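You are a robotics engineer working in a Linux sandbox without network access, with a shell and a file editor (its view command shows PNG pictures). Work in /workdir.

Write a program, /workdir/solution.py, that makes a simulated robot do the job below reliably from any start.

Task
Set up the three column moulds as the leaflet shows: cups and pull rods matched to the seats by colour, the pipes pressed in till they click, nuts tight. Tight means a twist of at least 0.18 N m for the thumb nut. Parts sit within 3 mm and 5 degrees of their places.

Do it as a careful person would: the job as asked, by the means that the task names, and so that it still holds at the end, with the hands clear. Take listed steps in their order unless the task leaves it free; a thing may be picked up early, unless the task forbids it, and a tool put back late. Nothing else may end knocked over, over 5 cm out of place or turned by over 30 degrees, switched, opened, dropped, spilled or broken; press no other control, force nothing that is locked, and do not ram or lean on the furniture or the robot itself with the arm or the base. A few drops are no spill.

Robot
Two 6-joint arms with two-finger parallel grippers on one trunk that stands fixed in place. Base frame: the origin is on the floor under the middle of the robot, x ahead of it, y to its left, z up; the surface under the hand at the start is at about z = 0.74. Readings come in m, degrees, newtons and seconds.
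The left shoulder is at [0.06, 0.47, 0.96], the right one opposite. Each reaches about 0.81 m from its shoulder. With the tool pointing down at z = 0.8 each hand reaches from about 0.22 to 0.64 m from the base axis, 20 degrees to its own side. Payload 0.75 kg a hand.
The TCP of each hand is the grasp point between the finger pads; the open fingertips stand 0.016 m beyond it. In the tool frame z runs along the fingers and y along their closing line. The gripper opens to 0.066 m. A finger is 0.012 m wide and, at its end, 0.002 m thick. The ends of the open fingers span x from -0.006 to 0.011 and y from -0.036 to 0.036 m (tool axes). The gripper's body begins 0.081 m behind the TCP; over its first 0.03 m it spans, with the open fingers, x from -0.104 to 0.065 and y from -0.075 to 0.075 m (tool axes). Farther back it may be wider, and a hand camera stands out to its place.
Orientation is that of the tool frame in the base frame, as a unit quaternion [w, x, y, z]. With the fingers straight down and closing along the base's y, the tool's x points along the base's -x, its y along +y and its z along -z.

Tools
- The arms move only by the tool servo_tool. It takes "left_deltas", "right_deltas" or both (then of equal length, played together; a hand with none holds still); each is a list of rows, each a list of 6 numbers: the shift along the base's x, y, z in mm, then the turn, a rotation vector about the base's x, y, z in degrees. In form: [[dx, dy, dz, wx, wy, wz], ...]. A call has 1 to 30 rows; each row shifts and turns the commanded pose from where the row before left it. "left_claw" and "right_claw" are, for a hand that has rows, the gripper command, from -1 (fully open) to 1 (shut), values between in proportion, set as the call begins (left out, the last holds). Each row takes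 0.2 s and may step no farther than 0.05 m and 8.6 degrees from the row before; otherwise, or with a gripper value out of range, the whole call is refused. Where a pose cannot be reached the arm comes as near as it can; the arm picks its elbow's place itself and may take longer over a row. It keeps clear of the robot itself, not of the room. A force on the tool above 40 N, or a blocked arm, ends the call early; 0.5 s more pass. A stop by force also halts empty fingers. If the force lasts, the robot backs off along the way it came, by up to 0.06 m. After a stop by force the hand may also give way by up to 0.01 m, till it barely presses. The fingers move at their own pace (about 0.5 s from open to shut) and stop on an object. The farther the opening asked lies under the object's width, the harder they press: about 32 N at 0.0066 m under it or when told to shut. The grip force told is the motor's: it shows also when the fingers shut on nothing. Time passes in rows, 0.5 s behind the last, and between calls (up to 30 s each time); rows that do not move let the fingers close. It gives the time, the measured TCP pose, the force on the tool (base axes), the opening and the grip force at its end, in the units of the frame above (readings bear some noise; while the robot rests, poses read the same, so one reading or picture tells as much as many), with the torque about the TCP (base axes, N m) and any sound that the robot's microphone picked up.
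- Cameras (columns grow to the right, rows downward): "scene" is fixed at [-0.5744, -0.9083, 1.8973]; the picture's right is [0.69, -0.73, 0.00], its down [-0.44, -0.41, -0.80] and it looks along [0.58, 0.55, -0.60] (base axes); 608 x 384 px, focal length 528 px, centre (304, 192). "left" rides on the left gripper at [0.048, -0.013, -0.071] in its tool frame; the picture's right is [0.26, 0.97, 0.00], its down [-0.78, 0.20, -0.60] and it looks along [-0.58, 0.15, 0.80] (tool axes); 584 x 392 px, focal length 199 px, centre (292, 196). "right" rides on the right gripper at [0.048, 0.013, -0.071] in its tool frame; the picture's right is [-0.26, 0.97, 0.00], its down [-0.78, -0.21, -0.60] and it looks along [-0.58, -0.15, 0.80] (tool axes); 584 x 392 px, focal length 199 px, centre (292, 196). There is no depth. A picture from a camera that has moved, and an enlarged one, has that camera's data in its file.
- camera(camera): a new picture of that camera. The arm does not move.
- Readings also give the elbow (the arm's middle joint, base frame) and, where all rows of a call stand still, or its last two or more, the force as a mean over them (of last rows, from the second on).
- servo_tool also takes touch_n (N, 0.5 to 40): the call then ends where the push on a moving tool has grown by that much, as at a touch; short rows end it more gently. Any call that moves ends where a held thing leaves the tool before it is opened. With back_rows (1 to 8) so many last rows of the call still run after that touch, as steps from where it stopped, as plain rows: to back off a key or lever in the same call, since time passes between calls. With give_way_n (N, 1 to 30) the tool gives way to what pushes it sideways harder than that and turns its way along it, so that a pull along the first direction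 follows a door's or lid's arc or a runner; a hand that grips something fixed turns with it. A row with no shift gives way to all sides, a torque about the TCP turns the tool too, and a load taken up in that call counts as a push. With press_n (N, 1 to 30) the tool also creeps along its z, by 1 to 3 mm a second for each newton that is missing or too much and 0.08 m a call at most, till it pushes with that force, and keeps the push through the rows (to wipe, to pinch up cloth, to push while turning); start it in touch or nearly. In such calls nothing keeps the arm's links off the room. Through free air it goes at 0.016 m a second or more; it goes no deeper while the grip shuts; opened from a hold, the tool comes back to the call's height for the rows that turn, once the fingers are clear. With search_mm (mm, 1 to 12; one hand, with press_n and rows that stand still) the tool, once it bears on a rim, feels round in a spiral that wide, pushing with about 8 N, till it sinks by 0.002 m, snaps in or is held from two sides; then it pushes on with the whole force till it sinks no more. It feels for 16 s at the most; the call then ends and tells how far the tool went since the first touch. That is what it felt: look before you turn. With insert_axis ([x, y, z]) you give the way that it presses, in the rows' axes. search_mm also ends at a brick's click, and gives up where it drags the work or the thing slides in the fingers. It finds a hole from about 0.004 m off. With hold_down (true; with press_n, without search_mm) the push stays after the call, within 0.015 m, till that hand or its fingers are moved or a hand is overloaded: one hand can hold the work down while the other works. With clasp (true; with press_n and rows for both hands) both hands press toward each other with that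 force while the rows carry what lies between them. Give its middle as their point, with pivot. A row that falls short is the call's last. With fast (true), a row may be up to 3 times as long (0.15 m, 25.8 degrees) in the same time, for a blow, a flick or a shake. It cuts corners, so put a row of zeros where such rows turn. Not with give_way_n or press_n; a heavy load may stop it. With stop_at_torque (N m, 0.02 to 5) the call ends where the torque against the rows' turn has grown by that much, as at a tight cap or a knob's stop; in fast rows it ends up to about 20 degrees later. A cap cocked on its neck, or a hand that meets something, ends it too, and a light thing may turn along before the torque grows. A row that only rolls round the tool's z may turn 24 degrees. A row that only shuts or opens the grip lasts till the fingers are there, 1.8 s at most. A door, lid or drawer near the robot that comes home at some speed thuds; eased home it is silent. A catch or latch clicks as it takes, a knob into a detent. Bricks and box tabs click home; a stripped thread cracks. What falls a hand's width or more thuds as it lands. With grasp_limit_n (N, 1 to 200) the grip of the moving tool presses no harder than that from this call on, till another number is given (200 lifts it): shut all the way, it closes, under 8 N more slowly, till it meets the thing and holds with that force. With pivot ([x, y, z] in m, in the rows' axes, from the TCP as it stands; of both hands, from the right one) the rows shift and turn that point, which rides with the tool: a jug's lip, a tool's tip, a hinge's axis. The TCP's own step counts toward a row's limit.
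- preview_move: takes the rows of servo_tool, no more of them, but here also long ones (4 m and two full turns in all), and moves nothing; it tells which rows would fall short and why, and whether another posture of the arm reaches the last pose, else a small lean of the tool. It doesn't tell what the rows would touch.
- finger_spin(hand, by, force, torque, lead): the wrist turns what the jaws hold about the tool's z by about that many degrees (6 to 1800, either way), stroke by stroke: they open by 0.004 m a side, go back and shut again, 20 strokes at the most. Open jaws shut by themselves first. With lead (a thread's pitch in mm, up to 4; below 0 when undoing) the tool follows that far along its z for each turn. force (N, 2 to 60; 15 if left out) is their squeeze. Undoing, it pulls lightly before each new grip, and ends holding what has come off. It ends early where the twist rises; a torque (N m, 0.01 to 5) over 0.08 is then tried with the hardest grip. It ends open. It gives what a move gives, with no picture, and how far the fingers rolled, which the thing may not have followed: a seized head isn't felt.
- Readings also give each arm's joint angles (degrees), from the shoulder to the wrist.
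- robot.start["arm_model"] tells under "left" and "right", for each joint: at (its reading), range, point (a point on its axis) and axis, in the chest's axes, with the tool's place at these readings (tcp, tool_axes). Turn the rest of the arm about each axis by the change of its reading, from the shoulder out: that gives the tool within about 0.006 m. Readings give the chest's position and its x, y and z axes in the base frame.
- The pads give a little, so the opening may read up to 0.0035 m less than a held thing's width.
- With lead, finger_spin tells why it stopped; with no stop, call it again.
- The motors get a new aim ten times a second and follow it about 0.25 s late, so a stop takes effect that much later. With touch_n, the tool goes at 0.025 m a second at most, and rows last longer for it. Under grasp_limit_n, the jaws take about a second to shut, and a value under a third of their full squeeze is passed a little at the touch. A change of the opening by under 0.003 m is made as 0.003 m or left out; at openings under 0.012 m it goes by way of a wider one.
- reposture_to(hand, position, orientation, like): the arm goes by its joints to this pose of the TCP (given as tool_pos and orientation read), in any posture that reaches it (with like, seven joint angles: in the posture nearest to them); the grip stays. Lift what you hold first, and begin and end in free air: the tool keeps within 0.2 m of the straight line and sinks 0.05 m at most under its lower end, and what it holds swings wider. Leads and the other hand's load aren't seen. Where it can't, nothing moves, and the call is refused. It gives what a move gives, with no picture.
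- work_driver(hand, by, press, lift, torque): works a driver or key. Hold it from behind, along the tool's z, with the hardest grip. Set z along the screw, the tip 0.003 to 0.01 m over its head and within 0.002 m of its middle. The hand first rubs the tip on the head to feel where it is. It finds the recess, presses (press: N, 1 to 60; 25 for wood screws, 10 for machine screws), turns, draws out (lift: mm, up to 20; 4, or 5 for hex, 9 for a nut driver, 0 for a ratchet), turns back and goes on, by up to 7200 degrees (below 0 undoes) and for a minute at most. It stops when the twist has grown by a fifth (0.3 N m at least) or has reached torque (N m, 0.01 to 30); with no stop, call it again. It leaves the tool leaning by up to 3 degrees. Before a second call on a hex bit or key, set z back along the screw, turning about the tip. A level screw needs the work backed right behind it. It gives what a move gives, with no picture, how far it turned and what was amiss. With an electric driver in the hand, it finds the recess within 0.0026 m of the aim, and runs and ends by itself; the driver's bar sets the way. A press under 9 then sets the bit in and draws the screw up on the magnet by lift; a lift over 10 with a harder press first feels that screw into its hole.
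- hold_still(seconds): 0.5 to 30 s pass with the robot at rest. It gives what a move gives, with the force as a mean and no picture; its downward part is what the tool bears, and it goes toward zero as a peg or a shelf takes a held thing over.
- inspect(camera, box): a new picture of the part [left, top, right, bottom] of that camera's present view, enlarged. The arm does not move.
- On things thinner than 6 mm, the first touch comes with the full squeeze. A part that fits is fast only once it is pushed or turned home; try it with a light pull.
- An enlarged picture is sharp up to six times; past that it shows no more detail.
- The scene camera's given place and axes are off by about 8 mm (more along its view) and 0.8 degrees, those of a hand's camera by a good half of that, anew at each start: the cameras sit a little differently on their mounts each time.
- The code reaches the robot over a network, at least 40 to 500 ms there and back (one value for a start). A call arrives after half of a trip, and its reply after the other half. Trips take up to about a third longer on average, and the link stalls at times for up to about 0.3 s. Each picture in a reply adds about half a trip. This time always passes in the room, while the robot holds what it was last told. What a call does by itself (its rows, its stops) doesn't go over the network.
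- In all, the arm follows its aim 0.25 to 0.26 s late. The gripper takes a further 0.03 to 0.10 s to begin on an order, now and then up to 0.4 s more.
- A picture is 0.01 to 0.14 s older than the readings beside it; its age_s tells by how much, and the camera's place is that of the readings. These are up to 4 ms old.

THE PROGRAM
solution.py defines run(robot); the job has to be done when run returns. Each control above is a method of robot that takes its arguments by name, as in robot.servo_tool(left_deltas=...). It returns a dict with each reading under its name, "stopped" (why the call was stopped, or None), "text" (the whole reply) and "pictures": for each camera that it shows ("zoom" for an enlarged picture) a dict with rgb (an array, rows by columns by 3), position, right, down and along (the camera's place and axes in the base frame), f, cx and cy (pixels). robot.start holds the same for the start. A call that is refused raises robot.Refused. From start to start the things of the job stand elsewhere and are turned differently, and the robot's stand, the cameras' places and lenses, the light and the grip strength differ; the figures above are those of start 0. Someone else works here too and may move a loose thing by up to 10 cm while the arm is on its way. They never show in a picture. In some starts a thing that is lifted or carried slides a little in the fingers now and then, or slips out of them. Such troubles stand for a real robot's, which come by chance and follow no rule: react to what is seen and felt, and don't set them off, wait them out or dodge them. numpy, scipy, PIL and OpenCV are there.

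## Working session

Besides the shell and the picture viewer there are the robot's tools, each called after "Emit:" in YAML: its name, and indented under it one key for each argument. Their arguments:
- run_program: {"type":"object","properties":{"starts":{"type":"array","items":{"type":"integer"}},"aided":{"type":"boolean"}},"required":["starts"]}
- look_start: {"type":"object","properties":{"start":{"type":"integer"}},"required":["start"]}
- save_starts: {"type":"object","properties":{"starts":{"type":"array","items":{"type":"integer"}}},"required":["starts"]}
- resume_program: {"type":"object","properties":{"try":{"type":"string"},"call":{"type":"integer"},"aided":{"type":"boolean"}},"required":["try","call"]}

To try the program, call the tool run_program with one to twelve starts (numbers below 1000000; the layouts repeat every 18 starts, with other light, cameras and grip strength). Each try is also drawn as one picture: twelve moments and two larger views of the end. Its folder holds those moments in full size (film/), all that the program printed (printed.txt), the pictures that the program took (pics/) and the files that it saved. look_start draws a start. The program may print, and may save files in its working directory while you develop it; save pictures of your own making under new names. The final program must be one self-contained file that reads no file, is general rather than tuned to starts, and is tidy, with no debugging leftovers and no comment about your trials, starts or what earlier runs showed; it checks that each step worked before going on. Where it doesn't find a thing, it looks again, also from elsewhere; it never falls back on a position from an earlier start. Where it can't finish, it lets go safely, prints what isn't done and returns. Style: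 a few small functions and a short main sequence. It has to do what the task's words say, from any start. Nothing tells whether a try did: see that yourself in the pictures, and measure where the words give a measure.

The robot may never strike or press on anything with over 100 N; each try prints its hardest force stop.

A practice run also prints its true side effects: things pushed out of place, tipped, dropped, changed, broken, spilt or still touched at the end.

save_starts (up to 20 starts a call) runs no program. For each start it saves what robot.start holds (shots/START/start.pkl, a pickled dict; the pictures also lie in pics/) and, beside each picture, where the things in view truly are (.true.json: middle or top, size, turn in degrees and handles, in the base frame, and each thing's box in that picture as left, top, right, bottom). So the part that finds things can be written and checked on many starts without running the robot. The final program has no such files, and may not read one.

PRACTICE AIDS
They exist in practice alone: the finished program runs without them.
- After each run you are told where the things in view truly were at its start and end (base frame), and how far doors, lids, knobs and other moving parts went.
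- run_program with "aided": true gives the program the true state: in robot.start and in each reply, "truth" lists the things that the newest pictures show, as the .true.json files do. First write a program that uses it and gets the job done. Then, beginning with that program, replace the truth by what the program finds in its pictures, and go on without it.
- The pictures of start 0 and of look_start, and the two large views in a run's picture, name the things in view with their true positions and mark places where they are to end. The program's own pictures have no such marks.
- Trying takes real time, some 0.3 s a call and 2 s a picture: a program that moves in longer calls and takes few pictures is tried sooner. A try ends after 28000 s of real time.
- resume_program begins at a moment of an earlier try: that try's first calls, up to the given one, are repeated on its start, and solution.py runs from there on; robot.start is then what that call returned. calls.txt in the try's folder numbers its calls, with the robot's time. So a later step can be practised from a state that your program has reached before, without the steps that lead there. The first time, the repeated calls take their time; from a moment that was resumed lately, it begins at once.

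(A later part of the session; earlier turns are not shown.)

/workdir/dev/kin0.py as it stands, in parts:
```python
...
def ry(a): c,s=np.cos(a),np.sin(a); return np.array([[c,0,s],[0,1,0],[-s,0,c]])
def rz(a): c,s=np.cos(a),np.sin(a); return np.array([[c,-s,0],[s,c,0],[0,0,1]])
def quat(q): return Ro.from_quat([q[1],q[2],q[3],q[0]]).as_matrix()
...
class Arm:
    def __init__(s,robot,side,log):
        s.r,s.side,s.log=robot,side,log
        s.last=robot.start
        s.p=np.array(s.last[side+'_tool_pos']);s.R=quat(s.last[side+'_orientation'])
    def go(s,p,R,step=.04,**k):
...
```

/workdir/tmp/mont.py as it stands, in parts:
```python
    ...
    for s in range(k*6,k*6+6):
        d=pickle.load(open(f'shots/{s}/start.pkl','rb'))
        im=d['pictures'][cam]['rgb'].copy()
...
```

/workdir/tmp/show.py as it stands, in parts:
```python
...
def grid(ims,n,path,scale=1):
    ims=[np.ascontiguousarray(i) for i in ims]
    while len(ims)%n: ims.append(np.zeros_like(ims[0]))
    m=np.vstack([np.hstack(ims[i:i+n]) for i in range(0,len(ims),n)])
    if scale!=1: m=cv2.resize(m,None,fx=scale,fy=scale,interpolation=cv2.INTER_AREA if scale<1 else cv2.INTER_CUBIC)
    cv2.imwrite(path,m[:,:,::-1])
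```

```bash
cd /workdir
cat > dev/vis0.py <<'E'
import numpy as np, cv2
from kin0 import *
def pose(p,R=np.eye(3)):
    T=np.eye(4);T[:3,:3]=R;T[:3,3]=p;return T
def twist(T,v):
    return pose(T[:3,3]+v[:3],Ro.from_rotvec(v[3:]).as_matrix()@T[:3,:3])
def lathe(prof,x=0): return ('lathe',np.array(prof,float)/1000,x/1000)
def box(l,w,z0,z1): return ('box',np.array([[-l/2,-w/2,z0],[l/2,w/2,z1]])/1000,0)
G=dict(bh=20,pitch=72,post=136,ro=30,ri=26.3,rh=7,sh=105,pr=7,sr=3)
def shapes():
    g=G;b=g['bh']
    ring=[(g['ro'],b),(g['ro'],b+g['rh']),(g['ri'],b+g['rh']),(g['ri'],b)]
    post=[(g['pr'],b),(g['pr'],g['sh']),(g['sr'],g['sh']),(g['sr'],127),(0,127)]
    return dict(base=[box(310,110,0,b)]+[lathe(ring,k*g['pitch']) for k in (-1,0,1)]+[lathe(post,k*g['post']) for k in (-1,1)],
      cup=[lathe([(0,0),(25.5,0),(25.5,24),(22.5,24),(22.5,3),(0,3)])],
      pipe=[lathe([(19.5,0),(22,0),(22,120),(19.5,120),(19.5,0)])],
      collar=[lathe([(16,0),(19,0),(19,10),(28,22),(28,34),(25,34),(25,23),(16,11),(16,0)])],
      nut=[lathe([(3,0),(9,0),(9,6),(14,6),(14,18),(3,18),(3,0)])],
      rod=[lathe([(0,0),(18,0),(18,4),(2,4),(2,158),(7,158),(7,178),(0,178)])],
      brace=[box(300,58,0,10)]+[lathe([(23,10),(23,0)],k*g['pitch']) for k in (-1,0,1)]+[lathe([(3.6,10),(3.6,0)],k*g['post']) for k in (-1,1)])
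def outline(shape,eye,step):
    P,Tn,ID=[],[],[]
    def line(a,b,i):
        n=max(2,int(np.linalg.norm(b-a)/step));t=(np.arange(n)+.5)/n
        P.append(a+t[:,None]*(b-a));Tn.append(np.tile((b-a)/np.linalg.norm(b-a),(n,1)));ID.append(np.full(n,i))
    for si,(kind,g,x) in enumerate(shape):
        if kind=='box':
            C=np.array([[g[i,0],g[j,1],g[k,2]] for i in (0,1) for j in (0,1) for k in (0,1)])
            for a in range(8):
                for m in (1,2,4):
                    if not a&m: line(C[a],C[a|m],si*100+a*8+m)
            continue
        for i,(r,z) in enumerate(g):
            if r>0 and not(i==len(g)-1 and (g[i]==g[0]).all()):
                n=max(12,int(2*np.pi*r/step));a=np.arange(n)*2*np.pi/n
                P.append(np.c_[x+r*np.cos(a),r*np.sin(a),np.full(n,z)]);Tn.append(np.c_[-np.sin(a),np.cos(a),0*a]);ID.append(np.full(n,si*100+i))
        d=np.hypot(eye[0]-x,eye[1]);az=np.arctan2(eye[1],eye[0]-x)
        for i,((r0,z0),(r1,z1)) in enumerate(zip(g,g[1:])):
            if z1<=z0: continue
            c=(r0+(r1-r0)/(z1-z0)*(eye[2]-z0))/d
            if abs(c)<1:
                for a in (az+np.arccos(c),az-np.arccos(c)):
                    line(np.array([x+r0*np.cos(a),r0*np.sin(a),z0]),np.array([x+r1*np.cos(a),r1*np.sin(a),z1]),si*100+50+i)
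    return np.vstack(P),np.vstack(Tn),np.concatenate(ID)
def hidden(shape,eye,P,eps=.0015):
    V=P-eye;lim=1-eps/np.linalg.norm(V,axis=1);H=np.zeros(len(P),bool)
    with np.errstate(all='ignore'):
      for kind,g,x in shape:
        if kind=='box':
            t=(g[:,None,:]-eye)/V
            a,b=t.min(0).max(1),t.max(0).min(1)
            H|=(a<b)&(a<lim)&(a>0);continue
        o=eye-[x,0,0]
        for (r0,z0),(r1,z1) in zip(g,g[1:]):
            if z0==z1:
                t=(z0-o[2])/V[:,2];r=np.hypot(o[0]+t*V[:,0],o[1]+t*V[:,1])
                H|=(t>0)&(t<lim)&(r>min(r0,r1))&(r<max(r0,r1));continue
            k=(r1-r0)/(z1-z0);m=r0+k*(o[2]-z0)-.0002*np.sign(z1-z0)
            a=V[:,0]**2+V[:,1]**2-(k*V[:,2])**2;b=o[0]*V[:,0]+o[1]*V[:,1]-k*m*V[:,2];c=o[0]**2+o[1]**2-m*m
            s=np.sqrt(b*b-a*c)
            for t in ((-b-s)/a,(-b+s)/a):
                z=o[2]+t*V[:,2];H|=(t>0)&(t<lim)&(z>min(z0,z1))&(z<max(z0,z1))
    return H
def campose(P): return pose(P['position'],Ro.from_matrix(np.c_[P['right'],P['down'],P['along']]).as_matrix())
def proj(P,C,X):
    Y=(X-C[:3,3])@C[:3,:3];return Y[...,:2]/Y[...,2:]*P['f']+[P['cx']-.5,P['cy']-.5],Y
def samples(P,C,parts,px=5):
    out=[];S=shapes();eye=C[:3,3]
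    for i,(kind,T) in enumerate(parts):
        e=(eye-T[:3,3])@T[:3,:3]
        X,Tn,ID=outline(S[kind],e,max(.001,px*np.linalg.norm(e)/P['f']))
        out.append((X@T[:3,:3].T+T[:3,3],Tn@T[:3,:3].T,ID,np.full(len(X),i)))
    X,Tn,ID,own=[np.concatenate(a) for a in zip(*out)]
    u,Y=proj(P,C,X);ok=(Y[:,2]>.02)&(u[:,0]>3)&(u[:,0]<580)&(u[:,1]>3)&(u[:,1]<388)
    X,Tn,ID,own=X[ok],Tn[ok],ID[ok],own[ok]
    ok=np.ones(len(X),bool)
    for kind,T in parts: ok&=~hidden(S[kind],(eye-T[:3,3])@T[:3,:3],(X-T[:3,3])@T[:3,:3])
    X,Tn,ID,own=X[ok],Tn[ok],ID[ok],own[ok]
    u,Y=proj(P,C,X);t=proj(P,C,X+1e-4*Tn)[0]-u;t/=np.linalg.norm(t,axis=1)[:,None]
    n=np.c_[-t[:,1],t[:,0]]
    g=np.c_[n,-(n*Y[:,:2]).sum(1)/Y[:,2]]*(P['f']/Y[:,2:])@C[:3,:3].T
    return dict(X=X,u=u,n=n,t=t,g=g,ID=ID,own=own)
def prep(P):
    im=cv2.GaussianBlur(P['rgb'].astype(np.float32),(0,0),.7)
    L=np.log(im+12)
    return np.dstack([L.mean(2),2*(L[...,0]-L[...,1]),1.5*(L[...,1]-L[...,2])]).astype(np.float32)
def search(F,s,R):
    k=np.arange(-R-1,R+1.01,.5)
    pr=0
    for a in (-1.5,0,1.5):
        U=(s['u']+a*s['t'])[:,None,:]+k[None,:,None]*s['n'][:,None,:]
        pr=pr+cv2.remap(F,U[...,0].astype(np.float32),U[...,1].astype(np.float32),cv2.INTER_LINEAR,borderMode=cv2.BORDER_REPLICATE)/3
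    m=np.linalg.norm(pr[:,2:]-pr[:,:-2],axis=2);k=k[1:-1]
    pk=(m[:,1:-1]>=m[:,2:])&(m[:,1:-1]>m[:,:-2])
    sc=pk*np.minimum(m[:,1:-1],.15)*np.exp(-.5*(k[1:-1]/(R*.7))**2)
    j=sc.argmax(1)+1;i=np.arange(len(j));a,b,c=m[i,j-1],m[i,j],m[i,j+1]
    off=k[j]+.5*np.clip(.5*(a-c)/np.minimum(a-2*b+c,-1e-6),-.5,.5)
    return off,np.clip((b-.02)/.06,0,1)*(sc.max(1)>0)
def draw(P,s,z=2):
    im=cv2.resize(P['rgb'],None,fx=z,fy=z,interpolation=cv2.INTER_CUBIC)
    for u in s['u']: cv2.circle(im,tuple(int(v) for v in ((u+.5)*z-.5)*16),14,(255,0,255),-1,cv2.LINE_AA,4)
    return im
def fitcam(P,C,parts,Rs=(8,6,4,3,2,1.5,1.5)):
    F=prep(P)
    for R in Rs:
        s=samples(P,C,parts);e,w=search(F,s,R)
        J=-np.c_[s['g'],np.cross(s['X']-C[:3,3],s['g'])];v=np.zeros(6)
        for it in range(5):
            W=w/(1+((e-J@v)/(R/3))**2)**2
            v=np.linalg.solve(J.T@(J*W[:,None])+np.diag([1e4]*3+[4e2]*3),J.T@(W*e))
        C=twist(C,v)
    return C,(w*(abs(e-J@v)<.7)).sum(),len(w)
def truth_parts(truth):
    out=[]
    for t in truth:
        k=[k for k in ('cup','pipe','collar','nut','rod','brace','base') if k in t['name']]
        if not k or 'tray' in t['name']: continue
        R=rz(t['yaw']*D)
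        if t['tilt']>80: R=R@ry(np.pi/2)
        out.append((k[0],pose(np.array(t['centre'])-R[:,2]*t['size'][2]/2,R)))
    return out
E
cat > tmp/f1.py <<'E'
import sys;sys.path[:0]=['dev','tmp']
from vis0 import *;from show import grid
import json
np.set_printoptions(suppress=True,linewidth=200,precision=2)
log=pickle.load(open('runs/005_start13/log.pkl','rb'))
parts=truth_parts(json.load(open('shots/13/pics/000_scene.true.json'))['things'])
PP=[l for l in log if l['kind']=='pic']
rng=np.random.default_rng(0)
prev={'left':np.zeros(6),'right':np.zeros(6)};ims=[]
for i,l in enumerate(PP):
    P=l['P'];C0=campose(P)
    if l['zoom']>1: l['C']=C;continue
    best=None;loc=prev[l['side']]
    for k in range(8 if i not in (0,24) else 30):
        v=np.r_[C0[:3,:3]@loc[:3],C0[:3,:3]@loc[3:]]+rng.normal(size=6)*np.r_[[.003]*3,[.015 if i not in (0,24) else .04]*3]*(k>0)
        r=fitcam(P,twist(C0,v),parts)
        if best is None or r[1]>best[1]: best=r
    C=best[0];l['C']=C
    w=Ro.from_matrix(C[:3,:3]@C0[:3,:3].T).as_rotvec();d=C[:3,3]-C0[:3,3]
    prev[l['side']]=np.r_[d@C0[:3,:3],w@C0[:3,:3]]
    print(i,l['side'],d*1000,w/D,int(best[1]),best[2])
pickle.dump((PP,parts),open('tmp/fit13.pkl','wb'))
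grid([draw(PP[i]['P'],samples(PP[i]['P'],PP[i]['C'],parts),1.5) for i in (0,7,20,36)],2,'tmp/a.png')
E
time python3 tmp/f1.py
```

```text
0 right [ 3.27 -0.48  1.69] [-3.29  0.36 -2.02] 266 847
1 right [-5.04  6.55  0.57] [-1.43 -2.1  -2.81] 173 929
2 right [-12.46  15.03  -5.63] [-1.19 -3.02 -4.13] 194 1014
3 right [-13.8   16.3  -11.21] [-1.45 -1.33 -3.88] 236 1065
4 right [-17.76  -8.34 -11.59] [-1.17 -2.54 -2.31] 319 847
5 right [ -8.63  14.01 -10.34] [-3.22  1.52 -2.58] 121 878
6 right [-9.8   2.56 -8.96] [-2.66 -2.05 -0.96] 302 924
7 right [ -7.77   9.31 -10.3 ] [-2.82 -2.12 -1.17] 197 830
8 right [ 4.42 11.14 -6.42] [-2.58  0.92 -2.67] 233 998
9 right [-5.97  5.29 -7.69] [-2.98 -0.15 -2.99] 211 793
10 right [ 3.83  6.45 -5.15] [-0.4   1.16 -1.93] 215 966
11 right [ 4.13  4.77 -6.22] [-0.97  1.01 -1.63] 236 1021
15 right [  4.18  -3.05 -10.05] [-1.88  1.87 -1.69] 201 834
17 right [  4.05  -5.2  -13.91] [-1.94  1.13 -1.06] 222 871
20 right [  6.85   6.93 -12.75] [-5.37  1.9  -2.03] 193 505
24 left [-7.12  3.85 -9.42] [-0.67 -2.66  1.35] 256 888
25 left [ -2.09   5.62 -10.24] [-2.14 -0.68  1.81] 245 1056
26 left [ 6.7   5.75 -6.69] [-0.8   2.96  2.37] 302 1170
27 left [ 7.7  -2.02  0.24] [-1.73  2.5   1.47] 395 1160
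28 left [  8.96 -10.93  -6.44] [-1.77  2.22  1.38] 483 1112
29 left [  9.61 -10.92  -6.56] [-1.8   2.13  1.45] 476 1096
30 left [  9.5  -10.94  -6.94] [-1.77  2.19  1.43] 495 1110
31 left [  8.78 -11.15  -5.59] [-1.59  2.16  1.65] 492 1111
32 left [  6.61 -11.42  -4.21] [-1.28  1.98  1.25] 468 1279
36 left [  9.33 -10.61  -5.77] [-1.29  2.    1.86] 475 1087
37 left [  9.23 -10.88  -5.16] [-1.13  2.1   2.01] 489 1081
38 left [  9.4  -10.36  -5.28] [-1.17  2.11  2.  ] 470 1068
39 left [ 10.02 -13.29  -8.73] [-1.42  1.62  1.77] 467 1066
real	0m37.908s
user	0m36.826s
sys	0m1.108s
```

View /workdir/tmp/a.png

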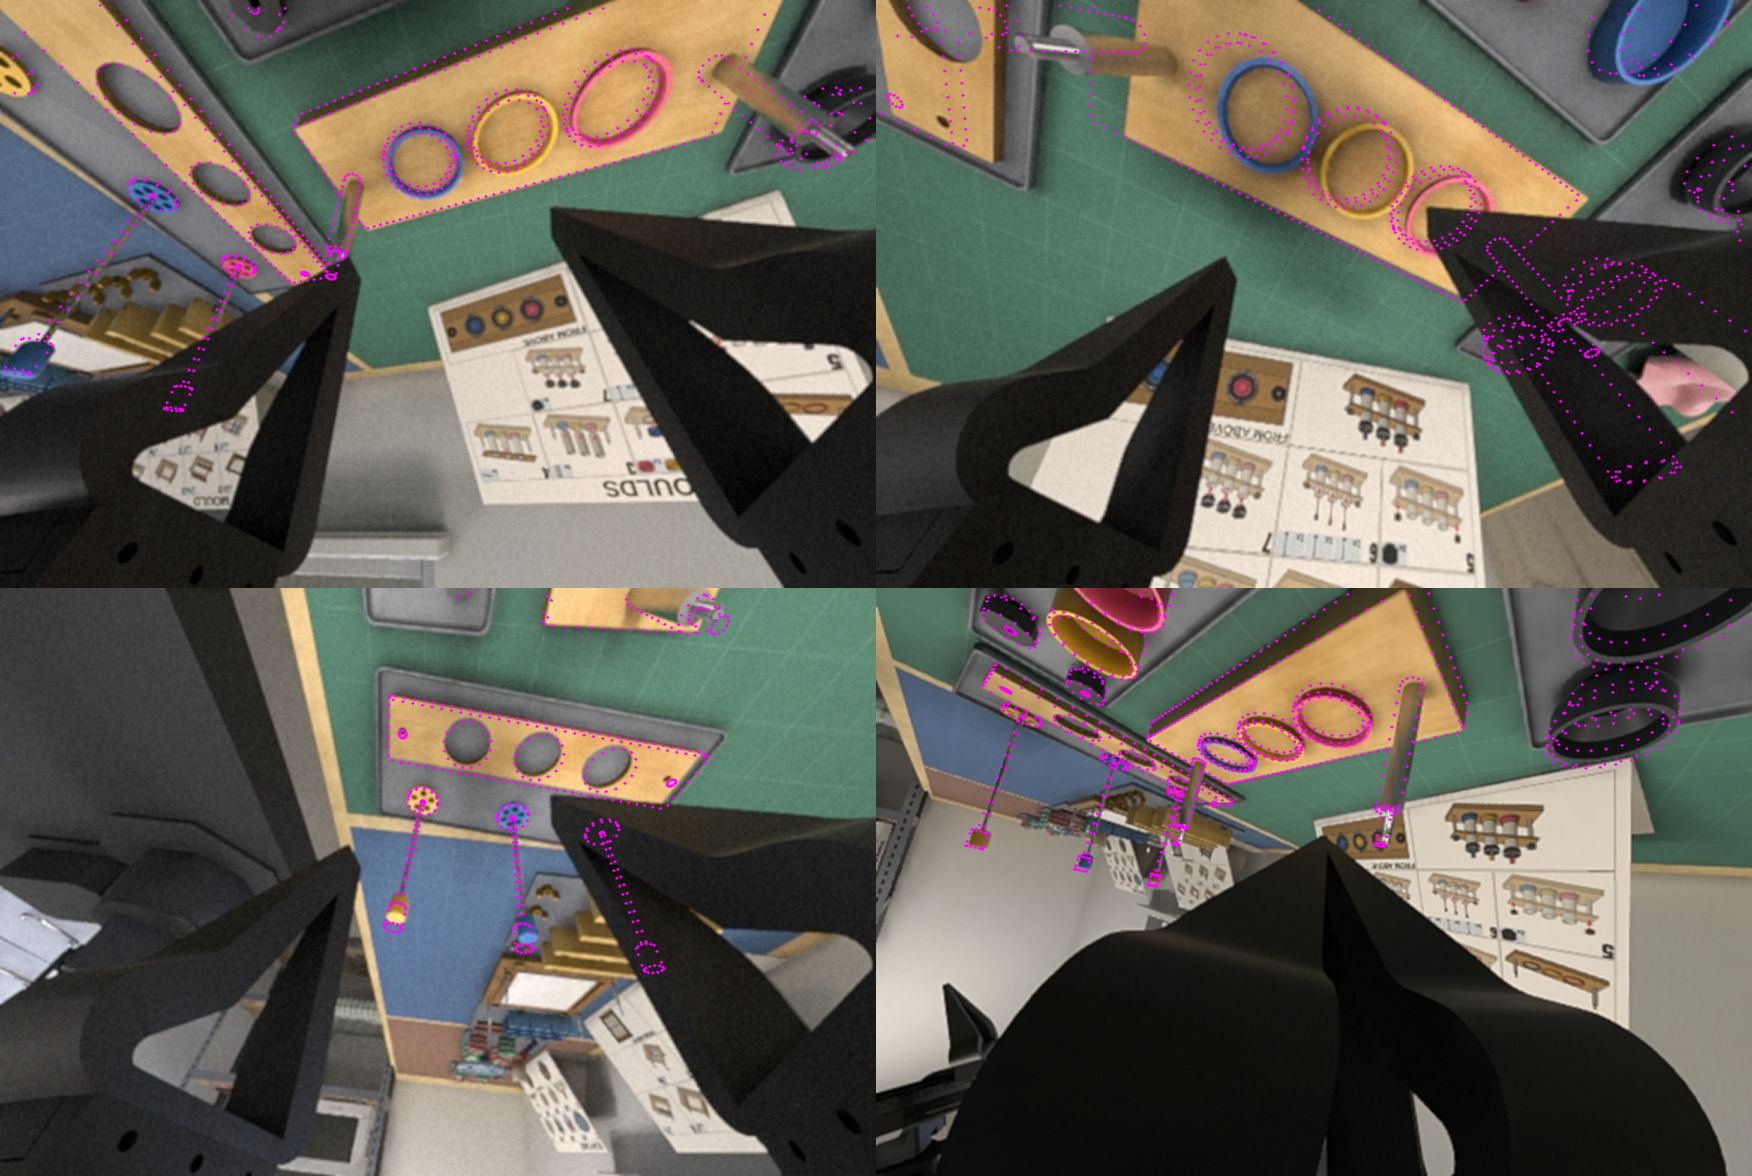

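```bash
cd /workdir; cat > tmp/col.py <<'E'
import sys;sys.path[:0]=['dev','tmp']
from vis0 import *;from show import grid
np.set_printoptions(suppress=True,linewidth=200,precision=2)
H=np.zeros((500,600,3),np.float32);ims=[]
rng=np.random.default_rng(0)
for s in range(18):
    d=pickle.load(open(f'shots/{s}/start.pkl','rb'))
    for cam in ('left','right'):
        P=d['pictures'][cam];im=cv2.GaussianBlur(P['rgb'].astype(np.float32),(0,0),1)
        ims.append(P['rgb'])
        L=np.log(im+8);a=L[...,0]-L[...,1];b=L[...,1]-L[...,2]
        g=cv2.morphologyEx(np.dstack([a,b]),cv2.MORPH_GRADIENT,np.ones((3,3))).max(2)
        ok=(g<.08)&(im.max(2)>45)
        x=np.clip((a[ok]+1.2)*200,0,599).astype(int);y=np.clip((1.7-b[ok])*200,0,499).astype(int)
        H[y,x]=im[ok]
H=H.astype(np.uint8)
for v in np.arange(-1,1.8,.5):
    cv2.line(H,(int((v+1.2)*200),0),(int((v+1.2)*200),499),(90,90,90));cv2.line(H,(0,int((1.7-v)*200)),(599,int((1.7-v)*200)),(90,90,90))
    cv2.putText(H,str(v),(int((v+1.2)*200),490),0,.4,(255,255,255));cv2.putText(H,str(v),(0,int((1.7-v)*200)),0,.4,(255,255,255))
m=np.vstack([np.hstack([cv2.resize(i,None,fx=1/3,fy=1/3,interpolation=cv2.INTER_AREA) for i in ims[k:k+6]]) for k in range(0,36,6)])
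H=cv2.resize(H,(int(600*m.shape[0]/500),m.shape[0]))
cv2.imwrite('tmp/a.png',np.hstack([H,m])[:,:,::-1])
print([ (pickle.load(open(f'shots/{s}/start.pkl','rb'))['pictures']['left']['f']) for s in range(18)])
E
python3 tmp/col.py
```

```text
[198.7, 198.7, 198.7, 198.7, 198.7, 198.7, 198.7, 198.7, 198.7, 198.7, 198.7, 198.7, 198.7, 198.7, 198.7, 198.7, 198.7, 198.7]
```

View /workdir/tmp/a.png

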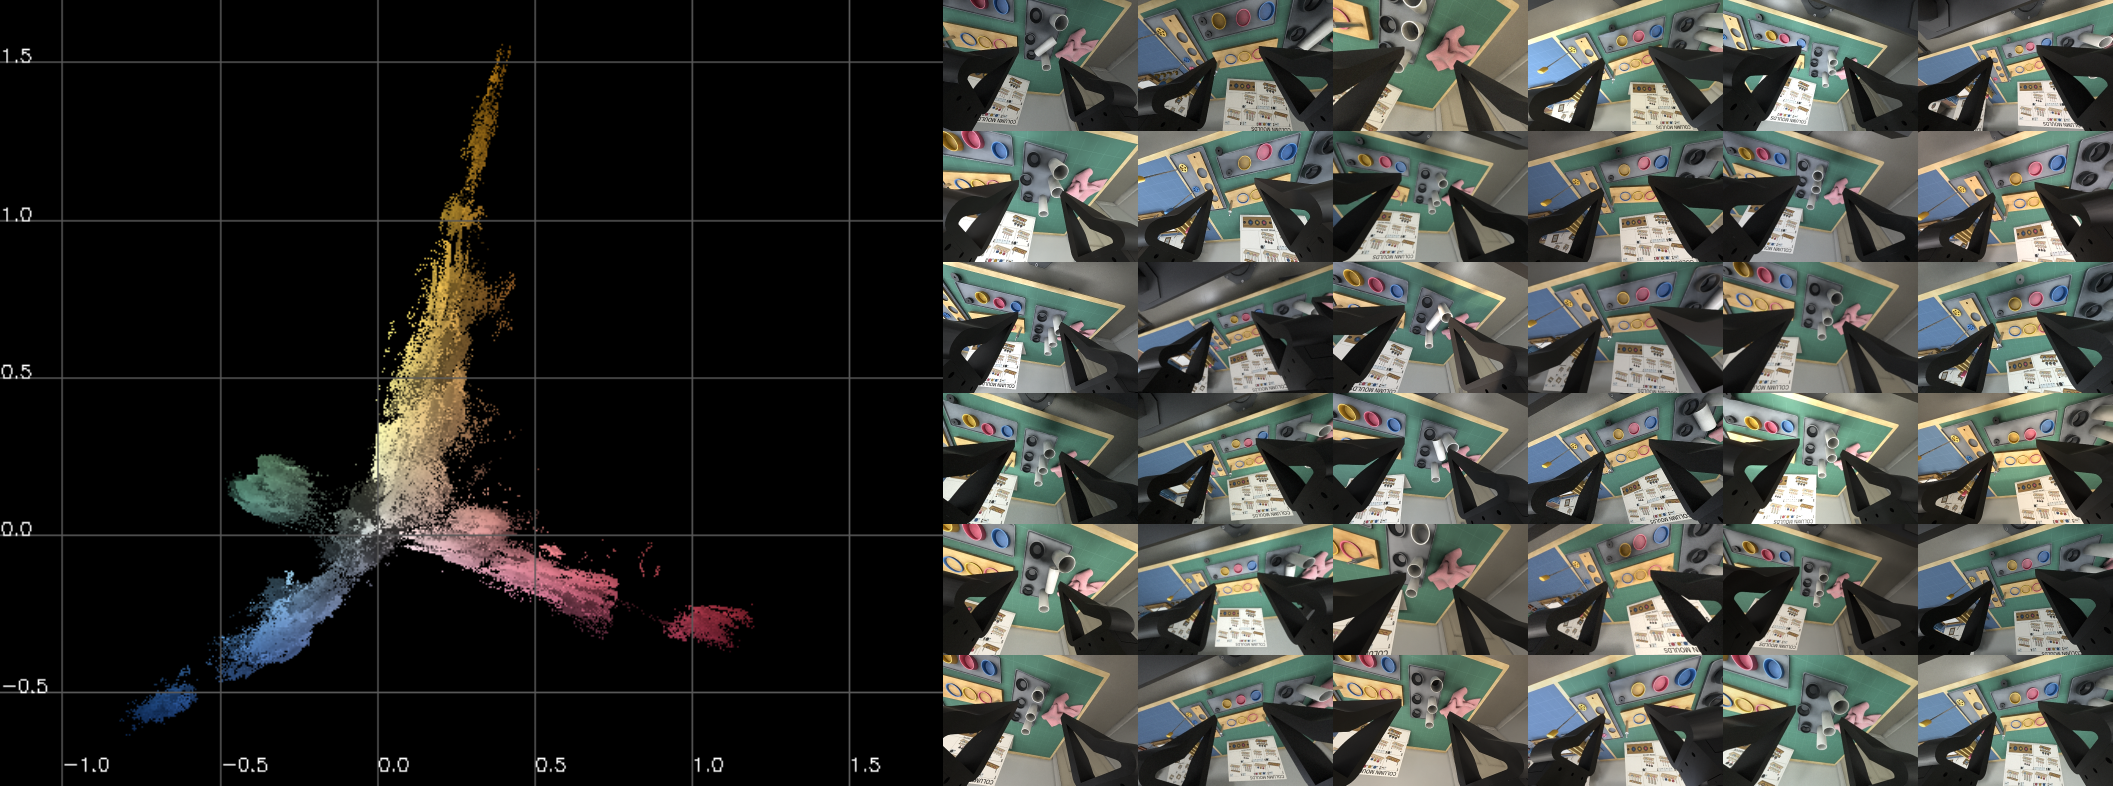

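```bash
cd /workdir; cat > dev/vis1.py <<'E'
import numpy as np, cv2
from scipy.spatial import ConvexHull
from kin0 import *
rng=np.random.default_rng(1)
def pose(p=(0,0,0),R=np.eye(3)):
    T=np.eye(4);T[:3,:3]=R;T[:3,3]=p;return T
def inv(T): return pose(-T[:3,3]@T[:3,:3],T[:3,:3].T)
def exp6(v): return pose(v[:3],cv2.Rodrigues(np.array(v[3:],float))[0])
def log6(T): return np.r_[T[:3,3],Ro.from_matrix(T[:3,:3]).as_rotvec()]
def carry(T,X): return X@T[:3,:3].T+T[:3,3]
def adj(T):
    R=T[:3,:3];return np.block([[R,np.cross(T[:3,3],R.T).T],[np.zeros((3,3)),R]])
COLOUR=dict(none=(0,0,0),steel=(0,0,0),wood=(0,.3,.35),yellow=(0,.3,.9),pink=(0,.6,-.2),blue=(0,-.45,-.4),white=(.4,0,0),black=(-.6,0,0),finger=(-1.,0,0),mask=(0,0,0))
MAT=list(COLOUR);COL=np.array(list(COLOUR.values()),float)
class Lathe:
    def __init__(s,mat,prof,x=0,hole=False):
        s.mat=MAT.index(mat);s.g=np.array(prof,float)/1000;s.o=np.array([x/1000,0,0]);s.hole=hole
    def edges(s,eye,step):
        out=[];e=eye-s.o
        for i,(r,z) in enumerate(s.g):
            if r>0 and (i==0 or (s.g[i]!=s.g[0]).any()):
                a=np.linspace(0,2*np.pi,max(12,int(2*np.pi*r/step)),endpoint=False)
                out.append((np.c_[r*np.cos(a),r*np.sin(a),0*a+z]+s.o,np.c_[-np.sin(a),np.cos(a),0*a],i))
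        for i,((r0,z0),(r1,z1)) in enumerate(zip(s.g,s.g[1:])):
            if z1>z0:
                c=(r0+(r1-r0)/(z1-z0)*(e[2]-z0))/np.hypot(e[0],e[1])
                for k in (-1,1) if abs(c)<1 else ():
                    a=np.arctan2(e[1],e[0])+k*np.arccos(c);d=np.array([np.cos(a),np.sin(a),0])
                    out.append(segment(s.o+r0*d+[0,0,z0],s.o+r1*d+[0,0,z1],step)+(50+i,))
        return out
    def cast(s,eye,V):
        o=eye-s.o;(r0,z0),(r1,z1)=s.g[:-1].T[:,:,None],s.g[1:].T[:,:,None]
        flat=z0==z1;k=(r1-r0)/np.where(flat,1,z1-z0);m=r0+k*(o[2]-z0)
        a=V[:,0]**2+V[:,1]**2-(k*V[:,2])**2;b=V[:,:2]@o[:2]-k*m*V[:,2];c=o[:2]@o[:2]-m*m
        t=(-b-np.sign(z1-z0)*np.sqrt(b*b-a*c))/a
        ok=(o[2]+t*V[:,2]-z0)*(o[2]+t*V[:,2]-z1)<0
        tf=(z0-o[2])/V[:,2];r=np.hypot(o[0]+tf*V[:,0],o[1]+tf*V[:,1])
        t=np.where(flat,tf,t);ok=np.where(flat,(r-r0)*(r-r1)<0,ok)&(t>0)
        t=np.where(ok,t,9.);j=t.argmin(0)
        return t.min(0),((r0-r1)/np.hypot(r1-r0,z1-z0))[j,0]
def segment(a,b,step):
    n=max(2,int(np.linalg.norm(b-a)/step))
    return a+((np.arange(n)+.5)/n)[:,None]*(b-a),np.tile((b-a)/np.linalg.norm(b-a),(n,1))
class Hull:
    def __init__(s,mat,V,holes=()):
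        s.mat=MAT.index(mat);s.V=V=np.array(V,float)/1000;s.holes=np.array(holes,float).reshape(-1,2)/1000
        s.planes=np.unique(ConvexHull(V).equations.round(7),axis=0)
        on=abs(V@s.planes[:,:3].T+s.planes[:,3])<1e-5
        s.lines=[(i,j) for i in range(len(V)) for j in range(i) if (on[i]&on[j]).sum()>1]
    def edges(s,eye,step):
        return [segment(s.V[i],s.V[j],step)+(k,) for k,(i,j) in enumerate(s.lines)] if MAT[s.mat]!='mask' else []
    def cast(s,eye,V):
        dn=s.planes[:,:3]@V.T;t=-(s.planes[:,:3]@eye+s.planes[:,3])[:,None]/dn
        tin=np.where(dn<0,t,-9);a=tin.max(0);b=np.where(dn>0,t,9).min(0)
        ok=(a<b)&(a>0)
        for x,r in s.holes: ok&=np.hypot(eye[0]+a*V[:,0]-x,eye[1]+a*V[:,1])>r
        return np.where(ok,a,9.),s.planes[tin.argmax(0),2]
def slab(l,w,z0,z1): return [(x,y,z) for x in (-l/2,l/2) for y in (-w/2,w/2) for z in (z0,z1)]
def octagon(r,z0,z1): return [(r*np.cos(a),r*np.sin(a),z) for a in np.arange(8)*np.pi/4 for z in (z0,z1)]
G=dict(bh=20,pitch=72,post=136,ro=30,ri=26.3,rh=7,sh=105,pr=7,sr=3)
def shape(kind,col=None):
    g=G;b=g['bh']
    if kind=='base':
        ring=[(g['ro'],b),(g['ro'],b+g['rh']),(g['ri'],b+g['rh']),(g['ri'],b)]
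        post=[(g['pr'],b),(g['pr'],g['sh']),(g['sr'],g['sh']),(g['sr'],127),(0,127)]
        return [Hull('wood',slab(310,110,0,b))]+[Lathe(c,ring,k*g['pitch']) for k,c in zip((-1,0,1),('pink','yellow','blue'))]+[Lathe('steel',post,k*g['post']) for k in (-1,1)]
    if kind=='cup': return [Lathe(col,[(0,0),(25.5,0),(25.5,24),(22.5,24),(22.5,3),(0,3)])]
    if kind=='pipe': return [Lathe('white',[(19.5,0),(22,0),(22,120),(19.5,120),(19.5,0)])]
    if kind=='collar': return [Lathe('black',[(16,0),(19,0),(19,10),(28,22),(28,34),(25,34),(25,23),(16,11),(16,0)])]
    if kind=='nut': return [Lathe('black',[(3,0),(9,0),(9,6),(14,6),(14,18),(3,18),(3,0)])]
    if kind=='rod': return [Lathe(col,[(0,0),(18,0),(18,4),(0,4)]),Lathe('steel',[(2,4),(2,158)]),Lathe(col,[(0,158),(7,158),(7,178),(0,178)])]
    holes=[(k*g['pitch'],23) for k in (-1,0,1)]+[(k*g['post'],3.6) for k in (-1,1)]
    return [Hull('wood',slab(300,58,0,10),holes)]+[Lathe('wood',[(r,10),(r,0)],x) for x,r in holes]
def cast(scene,V):
    """scene: (solids, pose in the camera frame)"""
    depth=np.full(len(V),9.);mat=np.zeros(len(V),int);up=np.zeros(len(V))
    with np.errstate(all='ignore'):
        for solids,T in scene:
            eye=inv(T)[:3,3];W=V@T[:3,:3]
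            for s in solids:
                t,nz=s.cast(eye,W);k=t<depth
                depth[k],mat[k],up[k]=t[k],s.mat,nz[k]
    return depth,mat,up
class View:
    def __init__(s,P):
        s.rgb=P['rgb'];s.f=P['f'];s.c=np.array([P['cx'],P['cy']])-.5
        s.im=cv2.GaussianBlur(P['rgb'].astype(np.float32),(0,0),.6)
        L=np.log(s.im+10);s.F=np.dstack([L.mean(2),L[...,0]-L[...,1],L[...,1]-L[...,2]]);s.G={}
    def px(s,Y): return Y[...,:2]/np.maximum(Y[...,2:],.005)*s.f+s.c
    def slopes(s,b):
        if b not in s.G:
            F=cv2.GaussianBlur(s.F,(0,0),b)*(2.5*b);s.G[b]=np.gradient(F,axis=1),np.gradient(F,axis=0)
        return s.G[b]
def read(im,U): return cv2.remap(im,U.astype(np.float32),None,cv2.INTER_LINEAR,borderMode=cv2.BORDER_REPLICATE)
def samples(v,solids,T,others,gap=4):
    eye=inv(T)[:3,3];step=max(.0007,gap*np.linalg.norm(eye)/v.f)
    E=[(x,t,np.full(len(x),100*i+k)) for i,s in enumerate(solids) for x,t,k in s.edges(eye,step)]
    X,Tn,ID=[np.concatenate(a) for a in zip(*E)]
    Y=carry(T,X);u=v.px(Y);k=(Y[:,2]>.02)&(u>3).all(1)&(u<[580,388]).all(1)
    X,Tn,ID,Y,u=X[k],Tn[k],ID[k],Y[k],u[k]
    t=v.px(carry(T,X+1e-5*Tn))-u;t/=np.linalg.norm(t,axis=1)[:,None];n=t[:,::-1]*[-1,1]
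    side=np.c_[n,0*n[:,0]]*1.5e-4
    d,m,up=[a.reshape(2,-1) for a in cast([(solids,T)]+others,np.r_[Y-side,Y+side])]
    con=COL[m[1]]-COL[m[0]];con[:,0]+=(m[0]==m[1])*(up[1]-up[0])*.35
    k=(d.max(0)>1-.001/Y[:,2])&(np.linalg.norm(con,axis=1)>.15)&(m!=MAT.index('mask')).all(0)
    X,Y,u,n,con,ID=X[k],Y[k],u[k],n[k],con[k],ID[k]
    P=np.zeros((len(X),2,3));P[:,0,0]=P[:,1,1]=1;P[:,:,2]=-Y[:,:2]/Y[:,2:]
    P=P*(v.f/Y[:,2,None,None])@T[:3,:3]
    J=np.concatenate([P,np.cross(X[:,None],P)],2)
    return dict(X=X,u=u,n=n,con=con/(con**2).sum(1)[:,None],J=J,ID=ID)
def score(v,s,V,blur):
    k=slice(None,None,max(1,len(s['u'])//200))
    U=s['u'][k]+(V@s['J'][k].reshape(-1,6).T).reshape(len(V),-1,2)
    gx,gy=v.slopes(blur);n=s['n'][k];c=s['con'][k]
    r=np.einsum('mnk,nk->mn',read(gx,U),c*n[:,:1])+np.einsum('mnk,nk->mn',read(gy,U),c*n[:,1:])
    return np.tanh(1.5*r).mean(1)
def coarse(v,s,cov,M=500):
    L=np.linalg.cholesky(cov+1e-12*np.eye(6))
    spread=np.sqrt(((s['J']@L)**2).sum((1,2)).mean())
    Z=rng.normal(size=(M*2,6))*1.2;Z[0]=0;sig=1.
    while True:
        blur=float(2**np.clip(np.round(np.log2(spread*sig/4)),0,3))
        sc=score(v,s,Z@L.T,blur)-.002*(Z**2).sum(1)
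        top=Z[np.argsort(-sc)[:M//20]]
        if spread*sig<1.5: return L@top[0]
        sig*=.6;Z=np.repeat(top,20,0)+rng.normal(size=(M,6))*sig*.6*rng.uniform(.3,1.5,(M,1));Z[::20]=top
def match(v,s,R):
    k=np.arange(-R-2,R+2.01,.5);t=s['n'][:,::-1]*[-1,1]
    U=s['u'][:,None]+k[:,None]*s['n'][:,None]
    rgb,F=[sum(read(im,U+a*t[:,None]) for a in (-1,0,1))/3 for im in (v.im,v.F)]
    m=np.linalg.norm(rgb[:,2:]-rgb[:,:-2],axis=2)[:,1:-1]
    q=((F[:,6:]-F[:,:-6])*s['con'][:,None]).sum(2);k=k[3:-3]
    a,b,c=m[:,:-2],m[:,1:-1],m[:,2:]
    good=np.clip(2*q,0,1)*(b>=a)*(b>c)
    j=(good*np.exp(-(k/R)**2)).argmax(1);i=np.arange(len(j))
    a,b,c=a[i,j],b[i,j],c[i,j]
    return k[j]+.25*(a-c)/np.minimum(a-2*b+c,-1e-6)*(good[i,j]>0),good[i,j]
def refine(v,parts,others,T0,T,cov,Rs=(4,3,2,1.5)):
    prior=np.linalg.inv(cov)
    for R in Rs:
        s=parts(T)
        if len(s['u'])<10: return T,np.zeros((6,6)),0,0
        e,w=match(v,s,R);J=np.einsum('nk,nkj->nj',s['n'],s['J']);d=np.zeros(6);x=log6(inv(T0)@T)
        for it in range(5):
            W=w/(1+((e-J@d)/(R/2.5))**2)**2;H=J.T@(J*W[:,None])
            d=np.linalg.solve(H+prior,J.T@(W*e)-prior@x)
        T=T@exp6(d)
    return T,H,(w*(abs(e-J@d)<.8)).mean(),len(w)
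def draw(v,ss,z=2):
    im=cv2.resize(v.rgb,None,fx=z,fy=z,interpolation=cv2.INTER_CUBIC)
    for s in ss:
        for u in s['u']: cv2.circle(im,tuple(int(a) for a in ((u+.5)*z-.5)*16),12,(255,0,255),-1,cv2.LINE_AA,4)
    return im
def campose(P): return pose(P['position'],Ro.from_matrix(np.c_[P['right'],P['down'],P['along']]).as_matrix())
def toolpose(r,side): return pose(r[side+'_tool_pos'],quat(r[side+'_orientation']))
def finger_mask(o,k):
    y=o*500
    return Hull('mask',[(x,k*(y+d),z) for x,d,z in [(9,-2,19),(-9,-2,19),(9,6,19),(-9,6,19),(18,-2,-60),(-18,-2,-60),(24,45,-60),(-18,45,-60)]])
def truth_parts(truth):
    out=[]
    for t in truth:
        k=[k for k in ('cup','pipe','collar','nut','rod','brace','base') if k in t['name']]
        if not k or 'tray' in t['name']: continue
        R=rz(t['yaw']*D)
        if t['tilt']>80: R=R@ry(np.pi/2)
        out.append([k[0],t['name'].split()[0],pose(np.array(t['centre'])-R[:,2]*t['size'][2]/2,R)])
    return out
def world_samples(v,parts,Wc,extra):
    sc=[(shape(k,c) if not isinstance(k,list) else k,Wc@T) for k,c,T in parts];S=[]
    for i,(so,T) in enumerate(sc):
        u=v.px(T[:3,3])
        if T[2,3]<0 or (abs(u-[292,196])>[450,350]).any() and parts[i][0] not in('base','brace') and v.f<300: continue
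        s=samples(v,so,T,sc[:i]+sc[i+1:]+extra);s['Jl']=s['J'];s['J']=s['J']@adj(inv(parts[i][2]));s['own']=np.full(len(s['u']),i);S.append(s)
    return {k:np.concatenate([s[k] for s in S]) for k in S[0]}
E
cat > tmp/f2.py <<'E'
import sys;sys.path[:0]=['dev','tmp']
from vis1 import *;from show import grid
import json
np.set_printoptions(suppress=True,linewidth=200,precision=2)
log=pickle.load(open('runs/005_start13/log.pkl','rb'))
parts=truth_parts(json.load(open('shots/13/pics/000_scene.true.json'))['things'])
PP=[l for l in log if l['kind']=='pic'];ims=[]
for i,l in enumerate(PP):
    P=l['P'];C0=campose(P);side=l['side'];v=View(P)
    o=l['r'][side+'_opening'];ex=l['ex']=[([finger_mask(o,1),finger_mask(o,-1)],inv(C0)@toolpose(l['r'],side))]
    if l['zoom']>1: l['C']=C;continue
    A=adj(C0);cov=A@np.diag([.008]*3+[.04]*3)**2@A.T
    f=lambda W:world_samples(v,parts,W,ex)
    W0=inv(C0);W=W0@exp6(coarse(v,f(W0),cov));W=W@exp6(coarse(v,f(W),cov/16))
    W,H,q,n=refine(v,f,None,W0,W,cov)
    C=l['C']=inv(W)
    print(i,side,(C[:3,3]-C0[:3,3])*1000,log6(C@inv(C0))[3:]/D,'%.2f'%q,n)
    if i in (0,7,20,36): ims.append(draw(v,[f(W)],1.5))
pickle.dump((PP,parts),open('tmp/fit13.pkl','wb'))
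grid(ims,2,'tmp/a.png')
E
time python3 tmp/f2.py
```

```text
0 right [ 4.61 -5.23 -1.38] [-3.15  0.38 -2.2 ] 0.49 846
1 right [ 5.57 -2.87  0.73] [-3.36  2.02 -1.38] 0.55 767
2 right [ 3.81 -1.5  -0.18] [-1.85  3.95 -0.07] 0.47 859
3 right [3.31 0.47 0.94] [-0.61  4.46  0.76] 0.48 870
4 right [ 2.26 -2.95  2.27] [-3.22  1.4  -1.51] 0.42 789
5 right [ 5.36 -0.56 -2.46] [-4.05  1.2  -2.2 ] 0.41 827
6 right [  5.44  -8.36 -10.11] [-0.7   3.13 -1.05] 0.40 695
7 right [-3.18 -7.73  1.08] [-2.6  -0.19 -2.63] 0.32 572
8 right [ 3.27 -3.02 -5.57] [-3.78  0.94 -2.68] 0.47 841
9 right [ -5.1  -18.49  -6.65] [-0.87  0.51 -3.18] 0.39 540
10 right [ 4.95 -0.64 -5.48] [-3.89  1.04 -2.11] 0.58 753
11 right [ 3.92 -2.89 -5.79] [-3.93  1.27 -1.72] 0.49 881
15 right [ 4.53 -1.38 -3.51] [-4.35  0.72 -1.71] 0.57 690
17 right [ 5.65 -4.19 -0.14] [-3.73  0.59 -1.39] 0.66 591
20 right [ 1.91 -2.15 -0.83] [-3.61  1.1  -1.72] 0.71 421
24 left [  2.16  -1.9  -13.94] [ 0.28 -2.18  2.88] 0.38 919
25 left [  4.    -5.86 -13.77] [0.26 0.84 3.1 ] 0.48 832
26 left [  6.88  -7.14 -10.33] [-0.65  1.82  2.31] 0.46 925
27 left [  9.92 -10.45  -5.69] [-2.05  1.92  1.43] 0.47 1098
28 left [  7.93 -11.07  -7.16] [-1.9   2.03  1.52] 0.48 1023
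29 left [  7.73 -10.98  -6.67] [-1.84  1.81  1.63] 0.47 1028
30 left [  7.73 -10.93  -7.21] [-1.86  1.89  1.58] 0.48 1020
31 left [  8.13 -10.6   -7.08] [-1.83  1.89  1.66] 0.47 1028
32 left [  6.31 -11.1   -2.06] [-1.2   2.41  1.33] 0.37 1030
36 left [ 8.5  -9.58 -8.78] [-1.76  1.54  1.86] 0.46 1110
37 left [ 8.37 -9.6  -8.33] [-1.64  1.58  1.92] 0.47 1046
38 left [ 11.48 -11.47 -11.23] [-1.92  2.04  1.75] 0.44 1006
39 left [ 8.32 -9.77 -8.22] [-1.6   1.53  1.95] 0.48 984
real	0m13.443s
user	0m20.348s
sys	0m0.312s
```

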